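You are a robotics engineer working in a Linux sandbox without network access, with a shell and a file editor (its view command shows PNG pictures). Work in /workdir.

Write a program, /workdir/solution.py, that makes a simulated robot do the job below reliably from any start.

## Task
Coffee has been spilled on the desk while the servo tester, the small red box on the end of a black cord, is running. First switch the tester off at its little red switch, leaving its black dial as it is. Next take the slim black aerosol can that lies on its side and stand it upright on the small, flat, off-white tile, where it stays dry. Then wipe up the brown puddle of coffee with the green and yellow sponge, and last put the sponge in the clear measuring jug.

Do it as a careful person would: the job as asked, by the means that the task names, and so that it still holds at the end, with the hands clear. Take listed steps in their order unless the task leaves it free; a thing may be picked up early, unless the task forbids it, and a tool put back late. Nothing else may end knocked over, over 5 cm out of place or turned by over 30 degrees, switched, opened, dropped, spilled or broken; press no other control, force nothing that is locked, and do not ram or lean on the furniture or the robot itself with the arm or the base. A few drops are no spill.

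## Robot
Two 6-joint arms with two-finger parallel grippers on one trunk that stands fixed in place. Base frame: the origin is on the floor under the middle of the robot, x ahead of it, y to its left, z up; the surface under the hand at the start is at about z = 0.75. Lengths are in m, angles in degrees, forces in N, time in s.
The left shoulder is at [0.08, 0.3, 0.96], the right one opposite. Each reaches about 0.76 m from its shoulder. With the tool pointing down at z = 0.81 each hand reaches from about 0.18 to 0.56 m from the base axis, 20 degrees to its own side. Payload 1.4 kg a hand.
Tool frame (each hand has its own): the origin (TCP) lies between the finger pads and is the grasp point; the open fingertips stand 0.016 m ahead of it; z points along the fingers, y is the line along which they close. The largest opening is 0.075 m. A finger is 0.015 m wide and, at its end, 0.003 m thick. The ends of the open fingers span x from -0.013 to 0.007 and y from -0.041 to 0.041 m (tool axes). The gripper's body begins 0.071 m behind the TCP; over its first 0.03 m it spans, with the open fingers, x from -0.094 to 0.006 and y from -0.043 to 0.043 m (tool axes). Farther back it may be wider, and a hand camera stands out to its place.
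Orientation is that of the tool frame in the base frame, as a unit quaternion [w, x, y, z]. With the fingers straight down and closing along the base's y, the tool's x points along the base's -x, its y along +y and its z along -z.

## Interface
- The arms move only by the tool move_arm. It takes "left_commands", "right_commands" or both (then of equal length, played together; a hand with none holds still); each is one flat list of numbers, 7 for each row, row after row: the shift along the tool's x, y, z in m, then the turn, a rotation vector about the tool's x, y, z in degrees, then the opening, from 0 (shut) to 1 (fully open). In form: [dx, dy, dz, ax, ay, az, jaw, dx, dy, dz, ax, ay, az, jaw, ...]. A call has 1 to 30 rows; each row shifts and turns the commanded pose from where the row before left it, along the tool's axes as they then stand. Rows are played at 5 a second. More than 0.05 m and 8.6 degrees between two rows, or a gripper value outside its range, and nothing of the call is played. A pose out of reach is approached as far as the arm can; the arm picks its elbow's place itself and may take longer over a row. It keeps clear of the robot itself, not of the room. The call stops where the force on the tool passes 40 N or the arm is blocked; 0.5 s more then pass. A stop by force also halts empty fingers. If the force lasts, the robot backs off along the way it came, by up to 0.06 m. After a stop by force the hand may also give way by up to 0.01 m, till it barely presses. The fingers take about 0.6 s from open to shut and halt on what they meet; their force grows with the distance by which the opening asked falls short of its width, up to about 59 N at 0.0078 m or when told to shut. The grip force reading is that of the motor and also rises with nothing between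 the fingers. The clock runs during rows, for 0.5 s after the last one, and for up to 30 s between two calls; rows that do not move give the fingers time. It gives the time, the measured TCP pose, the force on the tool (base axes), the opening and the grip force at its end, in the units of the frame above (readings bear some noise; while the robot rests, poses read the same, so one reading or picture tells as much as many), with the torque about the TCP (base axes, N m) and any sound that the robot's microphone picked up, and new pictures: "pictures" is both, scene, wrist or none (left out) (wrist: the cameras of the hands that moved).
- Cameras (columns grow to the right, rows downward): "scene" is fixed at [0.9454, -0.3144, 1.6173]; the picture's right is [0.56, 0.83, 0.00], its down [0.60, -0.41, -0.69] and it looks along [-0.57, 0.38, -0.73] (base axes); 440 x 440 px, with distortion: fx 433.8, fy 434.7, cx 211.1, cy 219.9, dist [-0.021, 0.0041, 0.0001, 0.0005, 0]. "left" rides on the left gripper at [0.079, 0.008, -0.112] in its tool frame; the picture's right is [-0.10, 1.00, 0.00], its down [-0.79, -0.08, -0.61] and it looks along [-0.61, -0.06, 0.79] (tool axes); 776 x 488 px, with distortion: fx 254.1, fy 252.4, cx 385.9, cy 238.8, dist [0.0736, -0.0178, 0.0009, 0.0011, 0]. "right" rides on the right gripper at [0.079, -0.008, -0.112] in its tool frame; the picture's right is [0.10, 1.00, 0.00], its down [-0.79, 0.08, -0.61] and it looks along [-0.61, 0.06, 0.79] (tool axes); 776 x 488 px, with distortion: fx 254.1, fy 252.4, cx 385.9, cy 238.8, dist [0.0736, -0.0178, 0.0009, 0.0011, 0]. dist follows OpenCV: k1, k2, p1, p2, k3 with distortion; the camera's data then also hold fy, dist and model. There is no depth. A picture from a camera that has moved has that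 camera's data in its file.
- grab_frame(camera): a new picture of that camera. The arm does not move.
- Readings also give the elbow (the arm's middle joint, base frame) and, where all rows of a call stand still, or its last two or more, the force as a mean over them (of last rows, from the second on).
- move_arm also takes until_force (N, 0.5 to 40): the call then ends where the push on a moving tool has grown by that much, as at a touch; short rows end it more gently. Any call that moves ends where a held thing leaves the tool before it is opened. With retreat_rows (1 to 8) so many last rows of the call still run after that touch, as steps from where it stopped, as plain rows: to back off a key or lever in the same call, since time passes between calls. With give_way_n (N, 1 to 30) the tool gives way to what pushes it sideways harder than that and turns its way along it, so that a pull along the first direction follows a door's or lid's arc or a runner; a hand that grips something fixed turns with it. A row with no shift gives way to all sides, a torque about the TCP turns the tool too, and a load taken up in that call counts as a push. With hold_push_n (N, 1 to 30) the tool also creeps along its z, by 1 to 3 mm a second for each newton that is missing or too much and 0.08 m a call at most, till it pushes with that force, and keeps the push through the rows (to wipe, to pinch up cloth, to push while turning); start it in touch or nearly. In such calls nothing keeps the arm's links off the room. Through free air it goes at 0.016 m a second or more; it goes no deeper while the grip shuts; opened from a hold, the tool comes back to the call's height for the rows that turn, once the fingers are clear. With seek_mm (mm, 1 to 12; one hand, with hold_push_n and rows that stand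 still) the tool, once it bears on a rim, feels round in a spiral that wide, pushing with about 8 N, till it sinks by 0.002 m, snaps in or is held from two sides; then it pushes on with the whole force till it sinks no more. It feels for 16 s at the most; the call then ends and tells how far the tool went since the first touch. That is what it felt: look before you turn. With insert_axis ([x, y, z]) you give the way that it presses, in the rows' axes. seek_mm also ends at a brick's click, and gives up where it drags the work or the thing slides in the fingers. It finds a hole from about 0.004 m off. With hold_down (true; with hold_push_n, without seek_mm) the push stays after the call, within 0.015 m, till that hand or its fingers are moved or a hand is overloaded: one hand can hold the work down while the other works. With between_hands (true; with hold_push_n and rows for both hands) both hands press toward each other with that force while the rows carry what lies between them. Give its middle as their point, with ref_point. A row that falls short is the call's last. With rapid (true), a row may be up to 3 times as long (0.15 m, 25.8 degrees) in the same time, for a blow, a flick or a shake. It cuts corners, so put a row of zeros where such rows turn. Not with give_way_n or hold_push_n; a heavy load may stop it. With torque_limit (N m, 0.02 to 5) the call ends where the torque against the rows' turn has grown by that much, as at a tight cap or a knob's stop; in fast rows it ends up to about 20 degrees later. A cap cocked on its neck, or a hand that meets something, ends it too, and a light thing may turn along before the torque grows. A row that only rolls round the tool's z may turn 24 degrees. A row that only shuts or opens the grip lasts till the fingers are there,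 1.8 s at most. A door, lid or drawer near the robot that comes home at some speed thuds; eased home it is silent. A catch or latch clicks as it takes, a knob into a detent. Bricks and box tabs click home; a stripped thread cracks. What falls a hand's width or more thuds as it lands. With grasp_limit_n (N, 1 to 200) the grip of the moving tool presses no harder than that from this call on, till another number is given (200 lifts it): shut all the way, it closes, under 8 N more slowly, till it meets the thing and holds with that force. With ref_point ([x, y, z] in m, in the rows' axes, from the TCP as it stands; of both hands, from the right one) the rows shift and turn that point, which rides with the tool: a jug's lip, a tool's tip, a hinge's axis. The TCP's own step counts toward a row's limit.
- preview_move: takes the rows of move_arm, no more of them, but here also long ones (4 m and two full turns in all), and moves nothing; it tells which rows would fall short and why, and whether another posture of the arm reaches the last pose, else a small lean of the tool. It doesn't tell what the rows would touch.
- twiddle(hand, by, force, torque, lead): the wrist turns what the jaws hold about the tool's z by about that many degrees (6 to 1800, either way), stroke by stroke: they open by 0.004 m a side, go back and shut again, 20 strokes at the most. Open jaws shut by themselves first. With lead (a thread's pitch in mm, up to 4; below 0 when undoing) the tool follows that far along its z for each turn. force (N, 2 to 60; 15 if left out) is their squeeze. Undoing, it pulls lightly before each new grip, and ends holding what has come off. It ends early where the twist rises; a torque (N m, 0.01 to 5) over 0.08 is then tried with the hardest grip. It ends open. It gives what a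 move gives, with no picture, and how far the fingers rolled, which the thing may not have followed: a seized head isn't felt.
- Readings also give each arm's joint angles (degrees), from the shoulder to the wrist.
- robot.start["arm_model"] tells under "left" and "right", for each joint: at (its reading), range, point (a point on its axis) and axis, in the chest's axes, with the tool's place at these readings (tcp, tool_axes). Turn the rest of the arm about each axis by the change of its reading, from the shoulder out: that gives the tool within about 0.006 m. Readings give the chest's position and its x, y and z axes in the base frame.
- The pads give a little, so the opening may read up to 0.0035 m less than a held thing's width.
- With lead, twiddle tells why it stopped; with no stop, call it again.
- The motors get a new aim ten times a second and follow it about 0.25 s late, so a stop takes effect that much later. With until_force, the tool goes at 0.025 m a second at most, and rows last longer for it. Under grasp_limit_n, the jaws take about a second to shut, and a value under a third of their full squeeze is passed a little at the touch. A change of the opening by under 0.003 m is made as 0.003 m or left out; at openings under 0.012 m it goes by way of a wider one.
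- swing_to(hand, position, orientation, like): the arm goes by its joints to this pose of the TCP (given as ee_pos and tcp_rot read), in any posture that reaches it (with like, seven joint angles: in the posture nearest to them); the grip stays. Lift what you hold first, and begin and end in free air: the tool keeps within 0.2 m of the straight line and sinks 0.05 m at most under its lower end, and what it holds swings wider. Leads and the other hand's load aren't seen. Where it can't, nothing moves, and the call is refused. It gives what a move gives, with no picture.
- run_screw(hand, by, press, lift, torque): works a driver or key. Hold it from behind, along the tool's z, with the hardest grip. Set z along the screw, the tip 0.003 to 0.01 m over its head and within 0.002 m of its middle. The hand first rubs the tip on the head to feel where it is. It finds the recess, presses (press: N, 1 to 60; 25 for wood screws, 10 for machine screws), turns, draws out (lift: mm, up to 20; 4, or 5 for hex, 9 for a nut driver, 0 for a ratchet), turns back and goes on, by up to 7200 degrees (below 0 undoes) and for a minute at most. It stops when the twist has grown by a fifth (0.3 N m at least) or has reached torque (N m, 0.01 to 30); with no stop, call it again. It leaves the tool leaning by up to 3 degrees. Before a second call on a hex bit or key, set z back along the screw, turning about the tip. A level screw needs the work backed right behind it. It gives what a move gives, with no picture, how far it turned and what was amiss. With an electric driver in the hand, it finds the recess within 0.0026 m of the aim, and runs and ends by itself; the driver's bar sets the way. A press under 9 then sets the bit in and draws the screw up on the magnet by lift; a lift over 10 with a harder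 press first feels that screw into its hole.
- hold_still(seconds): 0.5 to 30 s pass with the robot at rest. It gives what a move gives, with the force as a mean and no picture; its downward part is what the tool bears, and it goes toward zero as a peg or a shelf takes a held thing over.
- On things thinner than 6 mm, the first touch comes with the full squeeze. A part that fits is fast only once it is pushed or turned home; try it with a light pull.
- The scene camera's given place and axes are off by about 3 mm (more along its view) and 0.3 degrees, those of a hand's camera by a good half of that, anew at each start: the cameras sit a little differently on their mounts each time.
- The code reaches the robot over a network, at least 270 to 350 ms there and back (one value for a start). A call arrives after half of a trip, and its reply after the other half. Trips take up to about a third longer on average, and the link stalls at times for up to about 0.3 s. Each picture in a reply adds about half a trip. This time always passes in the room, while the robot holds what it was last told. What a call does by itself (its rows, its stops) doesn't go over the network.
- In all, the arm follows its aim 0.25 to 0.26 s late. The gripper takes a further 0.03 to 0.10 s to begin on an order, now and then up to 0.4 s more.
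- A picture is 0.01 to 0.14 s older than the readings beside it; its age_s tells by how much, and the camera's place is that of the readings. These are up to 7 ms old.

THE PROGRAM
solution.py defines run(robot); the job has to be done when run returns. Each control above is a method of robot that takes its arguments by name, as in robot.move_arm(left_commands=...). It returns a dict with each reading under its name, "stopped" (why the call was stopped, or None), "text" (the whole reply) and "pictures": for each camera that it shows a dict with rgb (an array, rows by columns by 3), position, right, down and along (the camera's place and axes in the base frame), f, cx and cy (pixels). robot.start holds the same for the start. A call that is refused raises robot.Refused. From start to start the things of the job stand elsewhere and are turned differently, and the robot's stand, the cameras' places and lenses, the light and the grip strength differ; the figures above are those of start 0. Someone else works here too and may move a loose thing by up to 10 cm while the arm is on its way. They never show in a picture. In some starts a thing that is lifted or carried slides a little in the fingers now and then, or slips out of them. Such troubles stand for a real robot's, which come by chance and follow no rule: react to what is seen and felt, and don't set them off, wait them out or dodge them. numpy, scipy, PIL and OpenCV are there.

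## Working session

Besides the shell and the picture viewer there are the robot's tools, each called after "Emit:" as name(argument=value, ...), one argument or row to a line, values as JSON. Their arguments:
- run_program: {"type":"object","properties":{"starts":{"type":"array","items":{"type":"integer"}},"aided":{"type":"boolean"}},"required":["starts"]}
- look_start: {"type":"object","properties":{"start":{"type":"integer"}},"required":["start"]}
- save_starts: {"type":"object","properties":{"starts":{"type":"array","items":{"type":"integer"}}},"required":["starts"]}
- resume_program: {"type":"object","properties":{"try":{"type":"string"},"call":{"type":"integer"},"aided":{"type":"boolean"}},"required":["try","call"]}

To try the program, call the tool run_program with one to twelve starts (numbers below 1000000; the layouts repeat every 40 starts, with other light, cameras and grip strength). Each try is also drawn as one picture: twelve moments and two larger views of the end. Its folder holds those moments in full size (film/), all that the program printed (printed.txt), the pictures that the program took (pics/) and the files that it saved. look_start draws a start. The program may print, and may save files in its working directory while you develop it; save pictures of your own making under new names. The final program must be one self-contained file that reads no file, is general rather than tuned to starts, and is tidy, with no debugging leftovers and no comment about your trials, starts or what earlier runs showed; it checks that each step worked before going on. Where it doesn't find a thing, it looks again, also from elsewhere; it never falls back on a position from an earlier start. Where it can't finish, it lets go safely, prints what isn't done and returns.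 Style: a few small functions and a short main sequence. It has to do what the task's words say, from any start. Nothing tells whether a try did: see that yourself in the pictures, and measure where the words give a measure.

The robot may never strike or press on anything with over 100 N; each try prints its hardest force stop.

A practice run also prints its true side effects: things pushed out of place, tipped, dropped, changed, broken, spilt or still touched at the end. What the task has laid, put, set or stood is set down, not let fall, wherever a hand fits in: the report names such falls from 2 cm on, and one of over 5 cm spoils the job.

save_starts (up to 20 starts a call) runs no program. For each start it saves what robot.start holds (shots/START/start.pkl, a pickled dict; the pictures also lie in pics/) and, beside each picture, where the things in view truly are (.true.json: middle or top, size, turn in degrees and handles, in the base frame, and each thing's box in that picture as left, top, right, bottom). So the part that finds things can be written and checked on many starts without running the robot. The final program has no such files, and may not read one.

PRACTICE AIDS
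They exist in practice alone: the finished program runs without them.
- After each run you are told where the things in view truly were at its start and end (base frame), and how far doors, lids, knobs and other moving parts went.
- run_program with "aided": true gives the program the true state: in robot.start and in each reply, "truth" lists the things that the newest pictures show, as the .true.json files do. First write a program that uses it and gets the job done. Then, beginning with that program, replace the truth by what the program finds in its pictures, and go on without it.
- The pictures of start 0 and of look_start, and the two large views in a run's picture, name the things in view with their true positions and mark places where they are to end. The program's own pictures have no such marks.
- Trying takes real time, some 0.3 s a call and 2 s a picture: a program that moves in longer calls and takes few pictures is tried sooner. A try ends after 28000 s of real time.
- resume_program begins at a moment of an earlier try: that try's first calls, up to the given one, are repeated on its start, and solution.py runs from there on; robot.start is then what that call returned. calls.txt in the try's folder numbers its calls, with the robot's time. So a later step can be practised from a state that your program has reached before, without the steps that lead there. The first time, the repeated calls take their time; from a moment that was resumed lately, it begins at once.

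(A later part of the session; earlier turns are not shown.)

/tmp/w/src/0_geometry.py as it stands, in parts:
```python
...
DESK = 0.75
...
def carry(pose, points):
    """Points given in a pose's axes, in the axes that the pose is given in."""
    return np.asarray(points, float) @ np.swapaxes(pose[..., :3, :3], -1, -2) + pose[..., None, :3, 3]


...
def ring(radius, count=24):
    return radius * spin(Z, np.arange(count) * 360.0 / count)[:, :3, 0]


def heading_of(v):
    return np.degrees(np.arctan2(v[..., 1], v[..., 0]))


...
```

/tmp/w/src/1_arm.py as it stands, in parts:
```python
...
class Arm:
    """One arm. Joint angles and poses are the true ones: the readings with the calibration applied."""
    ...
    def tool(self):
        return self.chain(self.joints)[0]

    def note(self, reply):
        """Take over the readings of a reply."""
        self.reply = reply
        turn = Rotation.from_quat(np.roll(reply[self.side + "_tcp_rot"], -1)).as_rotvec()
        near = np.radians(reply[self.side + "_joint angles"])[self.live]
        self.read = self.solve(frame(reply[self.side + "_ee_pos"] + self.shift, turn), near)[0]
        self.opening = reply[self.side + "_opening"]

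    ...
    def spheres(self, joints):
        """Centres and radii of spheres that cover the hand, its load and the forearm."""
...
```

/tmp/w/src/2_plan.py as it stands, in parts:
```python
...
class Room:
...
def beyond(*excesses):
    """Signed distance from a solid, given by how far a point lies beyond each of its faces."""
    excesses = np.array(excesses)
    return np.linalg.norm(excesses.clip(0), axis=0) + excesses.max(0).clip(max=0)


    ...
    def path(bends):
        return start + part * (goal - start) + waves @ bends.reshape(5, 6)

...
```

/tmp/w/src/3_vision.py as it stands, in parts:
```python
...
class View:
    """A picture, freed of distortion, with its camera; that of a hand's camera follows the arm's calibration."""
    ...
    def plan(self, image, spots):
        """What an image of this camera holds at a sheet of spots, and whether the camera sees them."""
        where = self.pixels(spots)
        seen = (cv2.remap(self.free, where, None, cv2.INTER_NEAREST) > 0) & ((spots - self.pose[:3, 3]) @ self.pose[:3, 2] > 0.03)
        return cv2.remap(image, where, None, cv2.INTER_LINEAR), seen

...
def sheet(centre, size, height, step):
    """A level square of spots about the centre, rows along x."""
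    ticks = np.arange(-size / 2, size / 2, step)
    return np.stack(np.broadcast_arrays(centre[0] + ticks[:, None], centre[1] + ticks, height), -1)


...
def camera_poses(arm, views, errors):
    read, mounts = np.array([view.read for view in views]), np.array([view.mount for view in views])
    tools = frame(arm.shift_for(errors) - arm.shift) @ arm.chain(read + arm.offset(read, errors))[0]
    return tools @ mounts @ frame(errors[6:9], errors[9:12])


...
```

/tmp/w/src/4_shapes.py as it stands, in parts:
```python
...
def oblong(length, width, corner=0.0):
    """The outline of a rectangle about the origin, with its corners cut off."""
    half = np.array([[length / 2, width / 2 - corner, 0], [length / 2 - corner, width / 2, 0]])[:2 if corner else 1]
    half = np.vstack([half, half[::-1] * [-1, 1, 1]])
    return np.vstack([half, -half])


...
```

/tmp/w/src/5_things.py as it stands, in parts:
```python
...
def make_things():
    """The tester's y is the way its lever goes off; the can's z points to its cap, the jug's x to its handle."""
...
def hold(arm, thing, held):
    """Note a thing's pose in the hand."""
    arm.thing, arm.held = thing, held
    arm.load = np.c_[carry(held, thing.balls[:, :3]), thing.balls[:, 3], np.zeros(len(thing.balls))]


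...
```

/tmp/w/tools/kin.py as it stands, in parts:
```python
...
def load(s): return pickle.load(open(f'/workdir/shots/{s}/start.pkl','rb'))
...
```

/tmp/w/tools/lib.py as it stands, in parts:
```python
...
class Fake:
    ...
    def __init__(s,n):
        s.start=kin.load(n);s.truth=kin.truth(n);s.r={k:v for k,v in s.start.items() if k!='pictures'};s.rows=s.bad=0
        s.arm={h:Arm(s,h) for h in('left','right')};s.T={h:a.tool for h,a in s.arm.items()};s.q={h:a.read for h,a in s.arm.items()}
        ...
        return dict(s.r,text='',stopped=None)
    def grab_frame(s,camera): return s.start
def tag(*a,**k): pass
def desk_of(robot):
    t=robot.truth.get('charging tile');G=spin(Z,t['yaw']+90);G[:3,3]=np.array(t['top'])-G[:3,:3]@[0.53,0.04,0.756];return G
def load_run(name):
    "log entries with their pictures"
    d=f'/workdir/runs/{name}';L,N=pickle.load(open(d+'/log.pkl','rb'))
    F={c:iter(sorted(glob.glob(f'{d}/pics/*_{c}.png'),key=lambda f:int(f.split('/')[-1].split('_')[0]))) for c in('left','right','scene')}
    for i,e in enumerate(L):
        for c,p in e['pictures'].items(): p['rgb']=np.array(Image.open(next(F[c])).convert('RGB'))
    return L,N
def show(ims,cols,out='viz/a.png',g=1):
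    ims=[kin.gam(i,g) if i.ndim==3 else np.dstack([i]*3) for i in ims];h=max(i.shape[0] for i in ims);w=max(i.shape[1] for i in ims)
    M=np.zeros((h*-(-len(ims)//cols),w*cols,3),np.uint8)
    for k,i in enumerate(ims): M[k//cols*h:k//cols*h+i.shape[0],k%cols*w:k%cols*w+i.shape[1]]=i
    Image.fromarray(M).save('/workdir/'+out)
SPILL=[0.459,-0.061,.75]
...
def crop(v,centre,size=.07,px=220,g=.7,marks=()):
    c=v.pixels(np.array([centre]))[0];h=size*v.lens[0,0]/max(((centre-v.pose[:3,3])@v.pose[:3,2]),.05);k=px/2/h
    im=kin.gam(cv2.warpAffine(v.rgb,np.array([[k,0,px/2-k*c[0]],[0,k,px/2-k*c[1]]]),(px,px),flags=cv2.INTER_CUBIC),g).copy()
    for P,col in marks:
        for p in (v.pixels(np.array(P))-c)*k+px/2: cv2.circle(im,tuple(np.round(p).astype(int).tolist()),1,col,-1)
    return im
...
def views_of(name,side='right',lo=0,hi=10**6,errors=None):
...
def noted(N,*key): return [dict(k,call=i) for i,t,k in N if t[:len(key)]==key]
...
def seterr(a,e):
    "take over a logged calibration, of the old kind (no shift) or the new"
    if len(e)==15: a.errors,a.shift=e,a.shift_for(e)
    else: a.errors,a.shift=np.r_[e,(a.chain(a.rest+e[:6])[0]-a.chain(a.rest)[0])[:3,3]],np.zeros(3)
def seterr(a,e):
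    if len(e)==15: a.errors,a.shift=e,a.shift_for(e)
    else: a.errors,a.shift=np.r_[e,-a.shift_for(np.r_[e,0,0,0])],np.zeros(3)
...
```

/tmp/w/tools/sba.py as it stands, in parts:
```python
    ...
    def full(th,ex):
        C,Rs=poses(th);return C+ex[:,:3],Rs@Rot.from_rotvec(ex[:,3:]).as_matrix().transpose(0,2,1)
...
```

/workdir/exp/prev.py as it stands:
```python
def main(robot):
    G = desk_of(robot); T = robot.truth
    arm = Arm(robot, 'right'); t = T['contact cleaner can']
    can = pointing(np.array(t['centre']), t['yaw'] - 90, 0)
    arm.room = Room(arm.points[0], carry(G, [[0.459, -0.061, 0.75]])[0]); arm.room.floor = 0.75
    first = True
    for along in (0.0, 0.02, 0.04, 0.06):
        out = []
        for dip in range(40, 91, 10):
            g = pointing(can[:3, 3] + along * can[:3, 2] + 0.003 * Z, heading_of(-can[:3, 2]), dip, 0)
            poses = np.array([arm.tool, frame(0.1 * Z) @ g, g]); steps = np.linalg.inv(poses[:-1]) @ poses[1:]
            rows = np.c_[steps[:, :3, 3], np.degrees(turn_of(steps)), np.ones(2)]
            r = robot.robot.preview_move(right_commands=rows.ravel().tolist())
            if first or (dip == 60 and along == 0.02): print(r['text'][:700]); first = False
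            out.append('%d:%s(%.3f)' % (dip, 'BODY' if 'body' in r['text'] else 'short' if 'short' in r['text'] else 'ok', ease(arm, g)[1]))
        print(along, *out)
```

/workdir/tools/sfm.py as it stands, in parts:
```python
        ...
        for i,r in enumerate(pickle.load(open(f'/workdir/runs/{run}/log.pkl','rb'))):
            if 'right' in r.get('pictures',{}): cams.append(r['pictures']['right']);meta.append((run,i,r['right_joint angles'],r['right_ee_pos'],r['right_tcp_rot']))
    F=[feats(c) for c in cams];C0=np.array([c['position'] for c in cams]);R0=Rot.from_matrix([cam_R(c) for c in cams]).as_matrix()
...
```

View /workdir/viz/a.png

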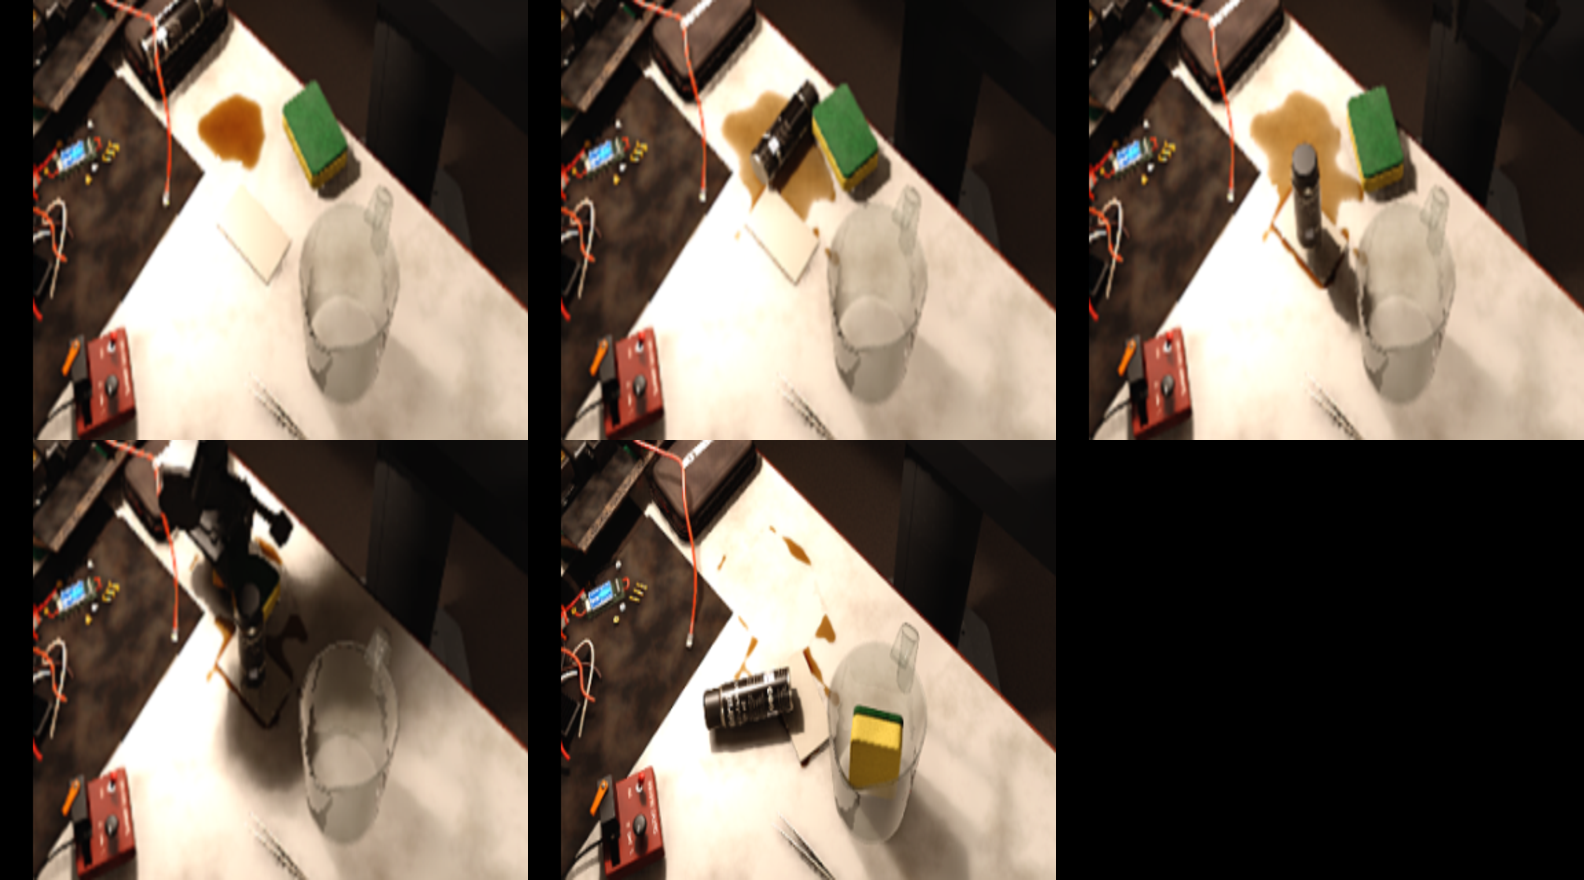

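```bash
cd /workdir && python3 - <<'E'
import sys; sys.path.insert(0,'tools')
from lib import *
L,N=load_run('031_start76')
ims=[]
for i,e in enumerate(L):
    if 186<=i<=219:
        if 'right' in e['pictures']:
            im=cv2.resize(e['pictures']['right']['rgb'],(520,327)); cv2.putText(im,str(i),(5,20),0,.7,(0,255,0),2); ims.append(im)
        else: print(i,round(e['t'],1),e['call'][0],len(e['call'][1].get('right_commands',[]))//7,e['right_ee_pos'],e['right_contact_force'],e['right_joint angles'])
show(ims,3,g=.8)
E
```

```text
186 523.0 move_arm 3 [0.3884, -0.0809, 0.7684] [0.8, 0.9, 1.9] [39.1, 42.9, 0.0, 95.7, 39.9, 89.5, -62.4]
187 526.6 move_arm 14 [0.4195, -0.0637, 0.8086] [-0.6, -0.4, -1.1] [38.2, 49.0, 0.0, 74.3, 58.7, 89.0, -63.2]
188 531.9 move_arm 18 [0.3444, 0.0169, 0.8259] [1.9, 1.0, 0.0] [48.7, 33.2, 0.0, 97.3, 31.1, 95.3, 14.4]
190 537.4 move_arm 20 [0.4011, -0.0662, 0.8863] [2.0, 2.9, -2.2] [34.8, 9.9, 0.0, 152.1, -44.6, 105.7, 81.5]
192 545.2 move_arm 30 [0.452, -0.118, 0.9679] [-2.0, 0.1, -0.9] [18.0, -1.5, 0.0, 140.8, -28.1, 60.0, -54.5]
193 548.4 move_arm 12 [0.4369, -0.1441, 0.932] [-3.0, 1.1, -0.9] [9.5, 1.6, 0.0, 142.2, -14.5, 43.3, -104.7]
195 557.0 move_arm 30 [0.3712, -0.1408, 0.8594] [-1.9, -1.3, 0.2] [19.0, 13.0, 0.0, 120.6, 24.0, 72.7, -0.6]
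196 563.8 move_arm 30 [0.4198, -0.0942, 0.8028] [-2.1, -0.3, 0.6] [23.5, 38.0, 0.0, 95.6, 47.1, 88.9, 108.0]
197 565.0 move_arm 2 [0.4217, -0.0976, 0.799] [-3.2, -0.6, 0.7] [23.4, 39.0, 0.0, 94.7, 48.4, 89.4, 112.2]
198 566.6 move_arm 4 [0.4204, -0.0953, 0.7817] [1.0, 1.0, 0.9] [23.6, 40.7, 0.0, 96.4, 44.7, 89.1, 112.3]
199 568.0 move_arm 3 [0.4222, -0.0963, 0.7855] [-2.2, -0.3, -1.1] [23.4, 40.7, 0.0, 95.3, 46.2, 89.1, 112.6]
200 570.4 move_arm 8 [0.4228, -0.0952, 0.7676] [-1.8, -0.3, 5.8] [23.5, 42.8, 0.0, 96.4, 42.6, 89.2, 111.9]
201 572.6 move_arm 7 [0.4404, -0.1326, 0.7674] [-4.3, 1.5, 3.7] [16.9, 43.1, 0.0, 96.2, 41.7, 87.7, 104.8]
202 575.4 move_arm 10 [0.418, -0.0676, 0.7659] [-0.4, -3.9, 3.7] [28.4, 43.6, 0.0, 94.7, 42.6, 91.8, 116.9]
203 576.6 move_arm 2 [0.4163, -0.0656, 0.7655] [4.6, -2.2, 5.5] [28.7, 43.1, 0.0, 96.1, 40.9, 91.7, 116.6]
204 579.4 move_arm 10 [0.4194, -0.0953, 0.8077] [0.9, 0.9, -2.5] [23.3, 38.0, 0.0, 94.4, 49.8, 88.4, 111.9]
205 586.6 move_arm 26 [0.3437, 0.0145, 0.8241] [0.8, 0.2, -1.9] [48.6, 33.2, 0.0, 97.7, 31.0, 95.3, 14.3]
207 592.4 move_arm 20 [0.3995, -0.066, 0.8859] [2.1, 0.6, -1.3] [35.1, 9.7, 0.0, 152.1, -44.2, 105.8, 81.2]
209 600.5 move_arm 30 [0.4317, -0.1072, 0.9465] [0.7, 1.1, 1.0] [19.3, -1.1, 0.0, 142.4, -26.3, 58.0, -51.0]
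210 603.9 move_arm 13 [0.4364, -0.1437, 0.932] [-4.9, 0.6, -0.7] [9.7, 1.4, 0.0, 142.2, -14.3, 43.7, -104.7]
212 610.6 move_arm 24 [0.2947, 0.1379, 0.9211] [-2.3, -4.7, -0.7] [61.7, 24.4, 0.0, 95.3, 19.1, 89.0, -1.8]
214 617.5 move_arm 22 [0.6428, -0.072, 0.8874] [3.2, 0.5, 0.7] [10.2, 68.4, 0.0, 35.7, 37.0, 33.4, -45.5]
216 625.8 move_arm 30 [0.4266, 0.1917, 0.9578] [4.6, 5.7, 2.8] [53.9, 56.1, 0.0, 33.9, 55.3, 106.3, 73.2]
217 628.4 move_arm 9 [0.4484, 0.2328, 0.9631] [-1.2, -5.1, 0.2] [63.0, 62.8, 0.0, 33.1, 39.4, 141.8, 85.9]
219 636.0 move_arm 25 [0.5443, 0.027, 0.986] [4.6, 3.7, 0.8] [37.2, 34.7, 0.0, 71.8, 21.1, 103.5, 8.6]
```

View /workdir/viz/a.png

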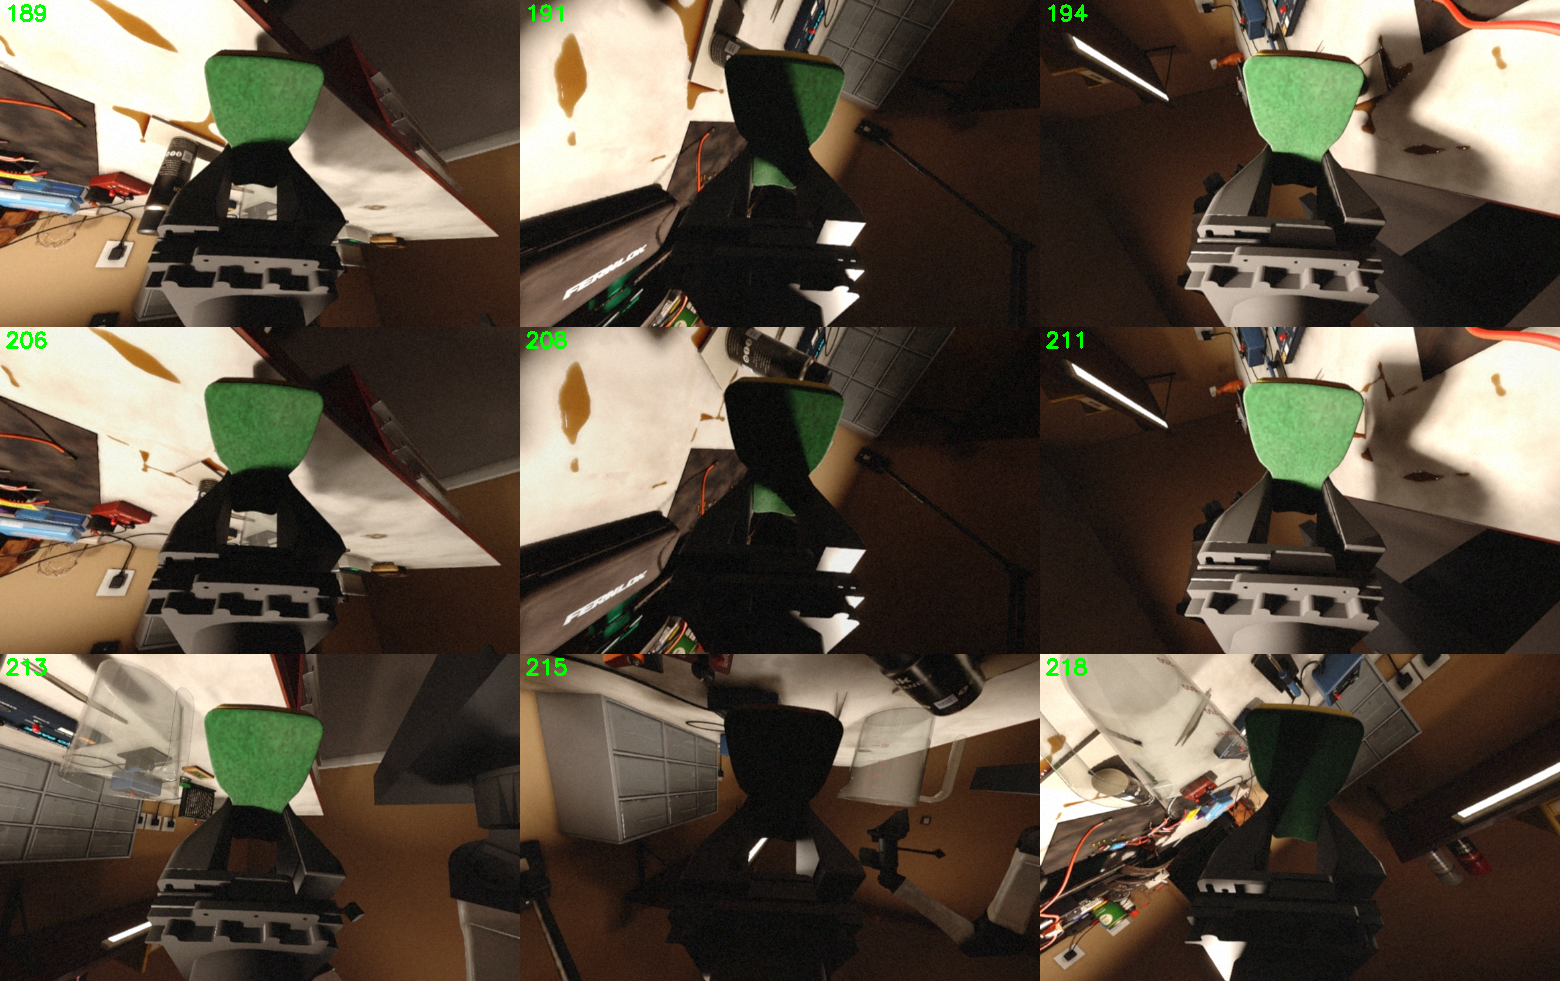

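```bash
cd /workdir && python3 - <<'E'
import sys; sys.path.insert(0,'tools')
from lib import *
L,N=pickle.load(open('/workdir/runs/031_start76/log.pkl','rb'))
a=Arm(types.SimpleNamespace(start=L[0]),'right');p=noted(N,'picked','sponge')[0];seterr(a,p['errors'])
sp=make_things()[3];c=noted(N,'confirm','sponge')[-1];hold(a,sp,np.linalg.inv(p['tool'])@c['pose'])
tile=noted(N,'again','tile')[-1]['pose'];can=noted(N,'again','can')[-1]['pose']
print(tile[:3,3],heading_of(tile[:3,0]),can[:3,3])
im=np.full((900,900,3),255,np.uint8)
def px(P): return np.round(np.c_[450-(P[:,1]+.05)*3000,450-(P[:,0]-.43)*3000]).astype(np.int32)
cv2.polylines(im,[px(carry(tile,oblong(.098,.052)))],True,(0,0,0),2);cv2.polylines(im,[px(carry(can,ring(.019)))],True,(0,0,0),2)
for i,e in enumerate(L):
    if 't' in e and e['call'][0]!='grab_frame':
        a.note(e)
        if 176<=i<=186 or 196<=i<=205:
            T=a.tool@a.held;col=(0,160,0) if i<190 else (255,0,0) if i>=200 and i<204 else (0,0,255)
            P=px(carry(T,oblong(.093,.063,.0045)));cv2.polylines(im,[P],True,col,1);cv2.putText(im,str(i),tuple(P[0].tolist()),0,.5,col)
            C,R=a.spheres(a.joints);d=np.hypot(*(C[:,:2]-can[:2,3]).T)-.019-R;g=beyond(d+R,C[:,2]-.878)-R
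            print(i,T[:3,3],round(heading_of(T[:3,0])),'gap to can',g.min().round(4),g.argmin())
show([im],1)
E
```

```text
[ 0.481 -0.009  0.752] 89.53878392028653 [ 0.482 -0.009  0.813]
176 [ 0.424 -0.073  0.767] 100 gap to can 0.0095 5
177 [ 0.42  -0.071  0.768] 100 gap to can 0.0141 5
178 [ 0.405 -0.074  0.767] 100 gap to can 0.0299 5
179 [ 0.395 -0.079  0.768] 100 gap to can 0.0412 5
180 [ 0.432 -0.115  0.766] 100 gap to can 0.0051 6
181 [ 0.431 -0.119  0.766] 100 gap to can 0.0076 6
182 [ 0.406 -0.089  0.767] 100 gap to can 0.0331 6
183 [ 0.393 -0.09   0.768] 100 gap to can 0.0439 30
184 [ 0.408 -0.054  0.767] 100 gap to can 0.0132 5
185 [ 0.399 -0.08   0.766] 101 gap to can 0.0389 2
186 [ 0.389 -0.094  0.767] 100 gap to can 0.0476 30
196 [ 0.419 -0.075  0.802] -86 gap to can 0.0248 23
197 [ 0.423 -0.079  0.797] -90 gap to can 0.0233 23
198 [ 0.421 -0.077  0.78 ] -90 gap to can 0.0182 21
199 [ 0.423 -0.078  0.784] -90 gap to can 0.0179 21
200 [ 0.423 -0.077  0.766] -90 gap to can 0.0092 21
201 [ 0.441 -0.115  0.766] -89 gap to can 0.0144 21
202 [ 0.418 -0.048  0.764] -90 gap to can 0.0135 23
203 [ 0.417 -0.046  0.764] -89 gap to can 0.0153 23
204 [ 0.42  -0.076  0.806] -90 gap to can 0.0236 23
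205 [0.329 0.013 0.818] 32 gap to can 0.0671 4
```

View /workdir/viz/a.png

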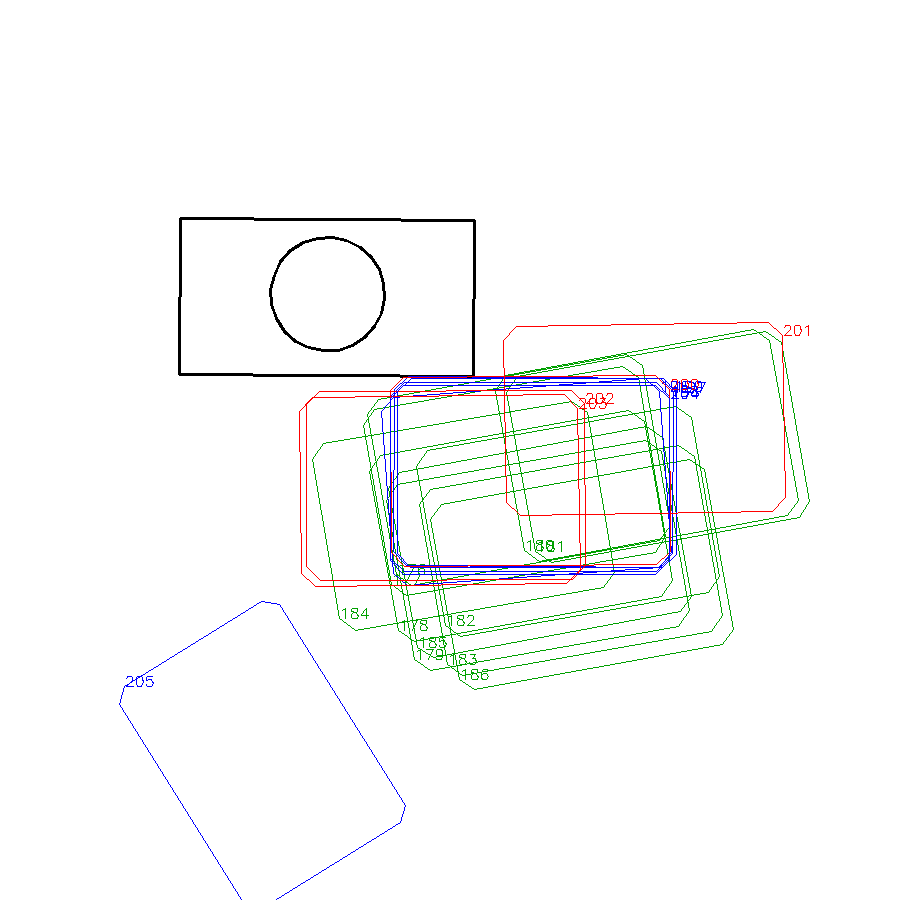

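```bash
cd /workdir; ls exp tools; cat tools/fallen.py
```

```text
exp:
base.py
chain.py
collect.py
e1.py
known.py
p1.py
p2.py
pad.py
phys.py
prev.py
two.py

tools:
bgplans.sh
cal.py
cal2.py
caneval.py
canlib.py
canset.py
cmd.py
ends.py
fallen.py
gba.py
kin.py
lead.py
lib.py
mont.py
moves.py
notes.py
p.py
plans.py
sba.py
sets.py
setup.py
sfm.py
stain.py
t.py
tab.py
where.py
why.py
"can the fallen can be grasped and stood on the tile? (stand-in, random places)"
exec(open('/workdir/tools/plans.py').read().split('for s in map')[0])
rng=np.random.default_rng(1)
for s in map(int,sys.argv[1:]):
    r=Fake(s);G=desk_of(r);TRUE=truths(r);job=Job(r);OUT=[];line=''
    for a in job.arms: a.errors=a.errors+1e-9
    for t in job.things: t.pose=TRUE[t.name];job.room.enter(t,t.pose)
    job.room.yards['spill']=(*job.room.spill[:2],.15);job.room.posts['perch']=[(x,y,.035,z-.019) for x,y,z in carry(job.can.pose,job.can.balls[:,:3])]
    n=ok=0
    while n<16:
        p=[rng.uniform(.36,.64),rng.uniform(-.12,.14),.7695];h=rng.uniform(-180,180);pose=G@pointing(p,h,0);B=carry(pose,job.can.balls[:,:3])
        if min(np.hypot(b[0]-x,b[1]-y)-rr for nm in('sponge','jug','perch','tester') for x,y,rr,_ in job.room.posts[nm] for b in B)<.02: continue
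        n+=1;job.can.pose=pose;job.room.enter(job.can,pose);res=''
        for a in (job.right,job.left):
            try: OUT.clear();plan_can(a,job.can,job.tile);res+=a.side[0]+OUT[-1].split()[1][6:]+' '
            except Trouble as e: res+='- ' if 'grasped' in str(e) else 'x '
        line+='(%.2f %.2f %.0f) %s| '%(*p[:2],h,res)
    print(s,line)
```

```bash
cd /workdir && python3 - <<'E'
import sys; sys.path.insert(0,'tools')
from lib import *
ims=[]
for r in ('018_start2','020_start11'):
    print(r,open(f'runs/{r}/printed.txt').read()[:400])
    L,N=pickle.load(open(f'runs/{r}/log.pkl','rb'))
    for i,t,k in N:
        if t[0] in('picked','said'): print(i,L[i].get('t'),t,L[i].get('right_ee_pos'))
    F=sorted(glob.glob(f'runs/{r}/film/*.png'))
    for f in (F[6],F[8],F[11]):
        im=Image.open(f).convert('RGB');w,h=im.size
        im=np.array(im.crop((int(w*.15),int(h*.3),int(w*.8),int(h*.95))).resize((520,325),Image.BICUBIC));cv2.putText(im,f.split('/')[-1],(5,20),0,.6,(0,255,0),2);ims.append(im)
show(ims,3)
E
```

```text
Traceback (most recent call last):
  File "<stdin>", line 5, in <module>
FileNotFoundError: [Errno 2] No such file or directory: 'runs/018_start2/printed.txt'
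```

View /workdir/viz/a.png

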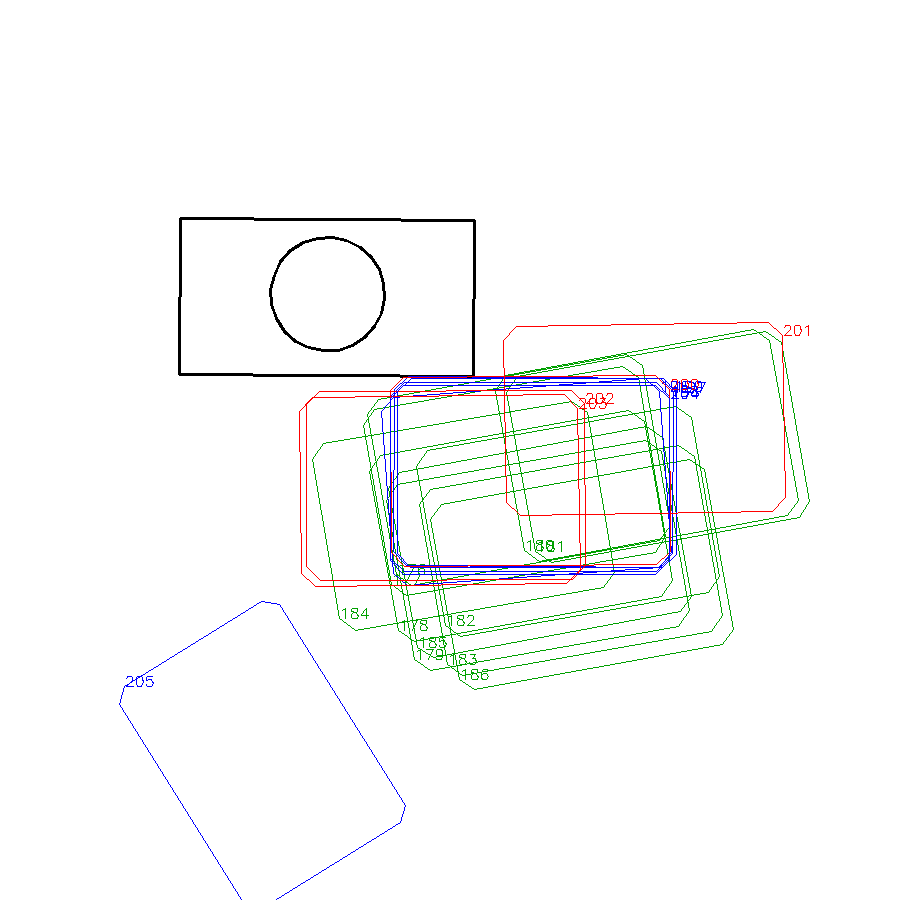

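```bash
cd /workdir && ls runs | tr '\n' ' '; ls runs/018_start2 runs/020_start11; df -h /workdir | tail -1; grep -l "thud" runs/*/log.pkl
```

```text
002_start1 004_start1 005_start1 006_start11 007_start1 008_start1 008_start7 008_start9 009_start13 009_start20 009_start3 009_start8 010_start13 010_start20 010_start5 011_start13 011_start20 012_start5 013_start5 014_start5 015_start5 016_start5 017_start3 017_start5 019_start13 019_start2 019_start20 019_start24 019_start27 019_start6 019_start8 019_start9 020_start11 020_start20 020_start24 020_start27 020_start46 020_start9 021_start43 021_start49 021_start56 021_start60 021_start67 021_start75 022_start50 022_start52 022_start54 022_start57 022_start89 022_start96 023_start54 024_start50 025_start21 025_start25 025_start31 025_start33 025_start54 026_start31 027_start31 028_start31 028_start33 028_start54 029_start31 029_start54 030_start55 030_start58 030_start59 030_start62 030_start63 030_start71 031_start66 031_start68 031_start69 031_start70 031_start72 031_start74 031_start76 031_start77 031_start78 031_start79 runs/020_start11:
calls.txt
film
film.png
log.pkl
pics
printed.txt
solution.py
/dev/vda        252G  7.1G   75G   9% /
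runs/014_start5/log.pkl
runs/021_start56/log.pkl
runs/031_start76/log.pklls: cannot access 'runs/018_start2': No such file or directory
```

```bash
cd /workdir && python3 - <<'E'
import sys; sys.path.insert(0,'tools')
from lib import *
ims=[]
for r in ('020_start11','021_start56'):
    print(r,open(f'runs/{r}/printed.txt').read()[:400])
    L,N=pickle.load(open(f'runs/{r}/log.pkl','rb'))
    for i,t,k in N:
        if t[0] in('picked','said'): print(i,L[i].get('t'),str(t)[:150],L[i].get('right_ee_pos'))
    F=sorted(glob.glob(f'runs/{r}/film/*.png'))
    for f in (F[7],F[9],F[11]):
        im=Image.open(f).convert('RGB');w,h=im.size
        im=np.array(im.crop((int(w*.15),int(h*.3),int(w*.8),int(h*.95))).resize((520,325),Image.BICUBIC));cv2.putText(im,f.split('/')[-1],(5,20),0,.6,(0,255,0),2);ims.append(im)
show(ims,3)
E
sed -n '1,/for s in map/p' tools/plans.py; cat tools/stain.py | head -30; cat exp/known.py | cut -c1-200 | head -20; cat exp/two.py
```

```text
020_start11 stand_can: the right hand was stopped: stopped in row 9 (right hand): the held thing left the tool; the commanded pose is now the measured one
Done.

44 133.9 ('said', 'stopped in row 3 (right hand): the held thing left the tool; the commanded pose is now the measured one') [0.7287, 0.0259, 0.7946]
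45 135.9 ('said', 'heard: click') [0.7287, 0.027, 0.7942]
78 241.8 ('picked', 'can') [0.4325, -0.1276, 0.8174]
79 244.5 ('said', 'stopped in row 9 (right hand): the held thing left the tool; the commanded pose is now the measured one') [0.4116, -0.1249, 0.8551]
105 316.2 ('picked', 'can') [0.4055, -0.1242, 0.8164]
168 521.9 ('picked', 'sponge') [0.3038, -0.4738, 0.9603]
021_start56 stand_can: the can was not found
stand_can: the tile was not found
stand_can: the can cannot be grasped where it lies
stand_can: the can cannot be grasped where it lies
Not done: stand the can on the tile; wipe up the coffee; put the sponge in the jug

45 133.9 ('said', 'heard: click') [0.6767, -0.0694, 0.7876]
81 240.4 ('picked', 'can') [0.3993, -0.2394, 0.811]
96 283.7 ('said', 'heard: thud, thud') [0.4811, -0.0028, 0.8533]
102 298.9 ('said', 'heard: thud, thud, thud') [0.3582, -0.0601, 0.8675]
104 307.7 ('said', 'heard: thud, thud') [0.3544, -0.0091, 0.9044]
"run the planning and motion of the whole job on the kinematic stand-in, with the truth for finding"
exec(open('/workdir/tools/lib.py').read())
import time,os
def tag(*a,**k):
    if a[0]=='plan': OUT.append(a[1]+' '+' '.join(f'{n}={np.round(v,3)}' for n,v in k.items()))
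def truths(r):
    G=desk_of(r);T=r.truth;c=np.array(T['sponge']['corners'])
    jug=frame([*T['jug']['top'][:2],.75])@spin(Z,T['jug']['yaw']) if 'jug' in T else frame([.446,.234,.75])@spin(Z,95) if os.environ.get('J9') else G@frame([.45,.27,.75])
    return dict(tester=G@frame([.739,-.028,.776])@spin(Z,56.7)@np.linalg.inv(PIVOT),can=G@pointing([.451,-.185,.814],169,0),tile=G@frame([.53,.04,.756])@spin(Z,90),jug=jug,
      sponge=frame(T['sponge']['centre'])@spin(Z,heading_of(max((c[1]-c[0],c[2]-c[1]),key=lambda v:np.hypot(*v[:2])))))
def survey(arm,target,count,**k):
    Q=viewpoints(arm,target,count,**k)
    if len(Q)<count: OUT.append('FEW VIEWS %d'%len(Q))
    for q in Q:
        try: travel(arm,q)
        except NoWay: OUT.append('SKIP')
    arm.errors=arm.errors+1e-9
    return [None]
View=lambda *a:None
View.__init__=None
calibrate=confirm=check_hold=lambda *a:None
refine=lambda v,s,p,*a:(p@spin(Z,-4),1)
def locate(views,thing,c,w): return (TRUE[thing.name] if thing.pose is None else thing.pose),1
def find_blob(v,colour,*a): return carry(G,[SPILL])[0] if colour=='brown' else TRUE['sponge'][:3,3]
stains=lambda *a:[]
def share(v,c,spots): return 1.*(np.linalg.norm((carry(np.linalg.inv(G),spots)-SPILL)[...,:2]/[.043,.05],axis=-1)<1)
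recheck=lambda *a:True
seat_can=lambda *a:None
def touch_down(arm,pose): move(arm,raised(pose,.015),pose)
lever_is_off=lambda *a:next(L)
in_jug=lambda *a:True
_grip=Arm.grip
def grip(s,jaw,**k): _grip(s,.5 if jaw==0 else jaw)
look=lambda a:None
Arm.grip=grip
for s in map(int,sys.argv[1:]):
exec(open('/workdir/tools/notes.py').read().split("if __name__")[0])
ims=[]
for arg in sys.argv[1:]:
    name,js=arg.split(':');n=int(name.split('start')[1]);G,TR=truths(n);L,N=pickle.load(open(f'runs/{name}/log.pkl','rb'));W=noted(N,'wiped');p=noted(N,'picked','sponge')[0];side=p['side']
    for j in map(int,js.split(',')):
        lo=[k for k in noted(N,'touch') if k['call']<W[j]['call']][-1]['call'];V,a,L,N=loaded_views(name,side,lo,W[j]['call']);c=carry(G,[SPILL])[0];S=sheet(c,.2,DESK,.0006)
        pud=S[np.linalg.norm((carry(np.linalg.inv(G),S)-SPILL)[...,:2]/[.043,.05],axis=-1)<1];row=[]
        for v in V[:3]:
            im,seen=v.plan(v.rgb,S);im=im.copy();im[~seen]//=3;m=stains([v],pud);area=len(m);ij=((m[:,:2]-S[0,0,:2])/.0006).astype(int);im[ij[:,0],ij[:,1]]=(0,0,255);row.append(im);print(name,j,'%.0f'%area,end='; ')
        print('all %.0f'%len(stains(V,pud)));ims+=(row+[row[0]*0]*3)[:3]
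show(ims,6)


KNOWN = {(1.096, -0.111, 1.544): {'right': ([-0.0037, -0.00129, -0.01722, 0.01452, -0.01079, -0.01764, 3e-05, -0.00059, 0.00201, -0.00303, 0.00113, 0.00073], [0.0002, 0.0008]), 'left': ([-0.01709, -0.
STEPS = STEPS[:2]
```

View /workdir/viz/a.png

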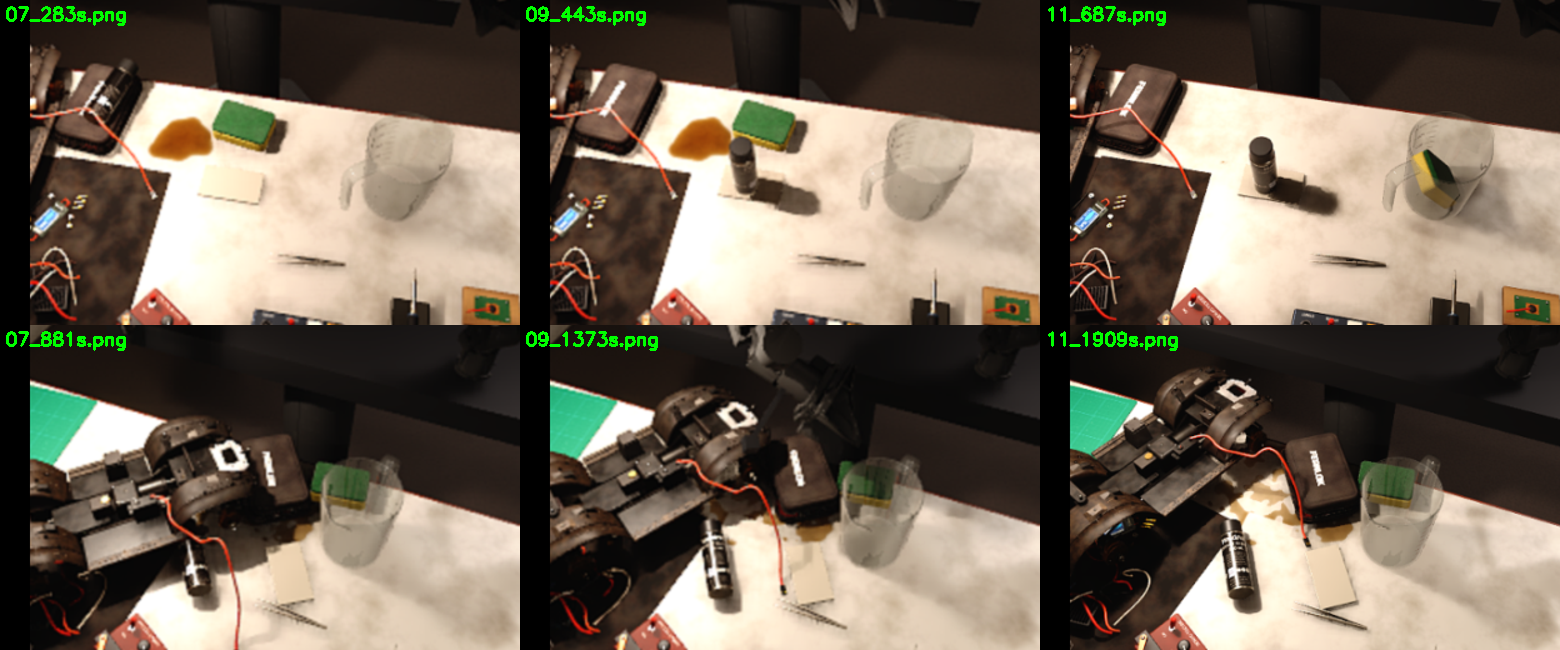

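```bash
cd /workdir && cat > tools/wet.py <<'E'
exec(open('/workdir/tools/lib.py').read())
def take_views(name):
    "the views of take_over's survey, and the spill's place"
    L,N=pickle.load(open(f'/workdir/runs/{name}/log.pkl','rb'));side=noted(N,'picked','sponge')[0]['side']
    hi=[k['call'] for k in noted(N,'find','jug') if k['call']>noted(N,'picked','can')[0]['call']][0]
    hi=[k['call'] for k in noted(N,'again','can') if k['call']<hi][-1]
    V=views_of(name,side,hi-14,hi)[0][-4:]
    return V,carry(desk_of(Fake(int(name.split('start')[1])%40)),[SPILL])[0]
def wiped_views(name,j):
    L,N=pickle.load(open(f'/workdir/runs/{name}/log.pkl','rb'));W=noted(N,'wiped');p=noted(N,'picked','sponge')[0];side=p['side']
    lo=[k for k in noted(N,'touch') if k['call']<W[j]['call']][-1]['call']
    a=Arm(types.SimpleNamespace(start=L[0]),side);V=[];sp=make_things()[3];L,N=load_run(name)
    seterr(a,[k for i,t,k in N if i<=W[j]['call'] and k.get('side')==side][-1]['errors'])
    c=[k for k in noted(N,'confirm','sponge') if k['call']<=p['call']][-1];hold(a,sp,np.linalg.inv(p['tool'])@c['pose'])
    for i,e in enumerate(L[:W[j]['call']+1]):
        if 't' in e and e['call'][0]!='grab_frame' and i>lo-3: a.note(e)
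        if i>=lo and side in e['pictures']:
            v=View(e['pictures'][side],a);v.pose=camera_poses(a,[v],a.errors)[0];V.append(v)
    return V,carry(desk_of(Fake(int(name.split('start')[1])%40)),[SPILL])[0]
def flat(v,S):
    im,seen=v.plan(v.rgb,S);im=im.copy();im[~seen]=(40,40,90);return im[::-1,::-1].copy()
if __name__=='__main__':
    ims=[]
    for V,c in (take_views('031_start76'),take_views('031_start70'),take_views('030_start59')):
        S=sheet(c,.36,DESK,.001);ims+=[flat(v,S) for v in V]
    show(ims,4)
E
python3 tools/wet.py
```

```text
(no output)
```

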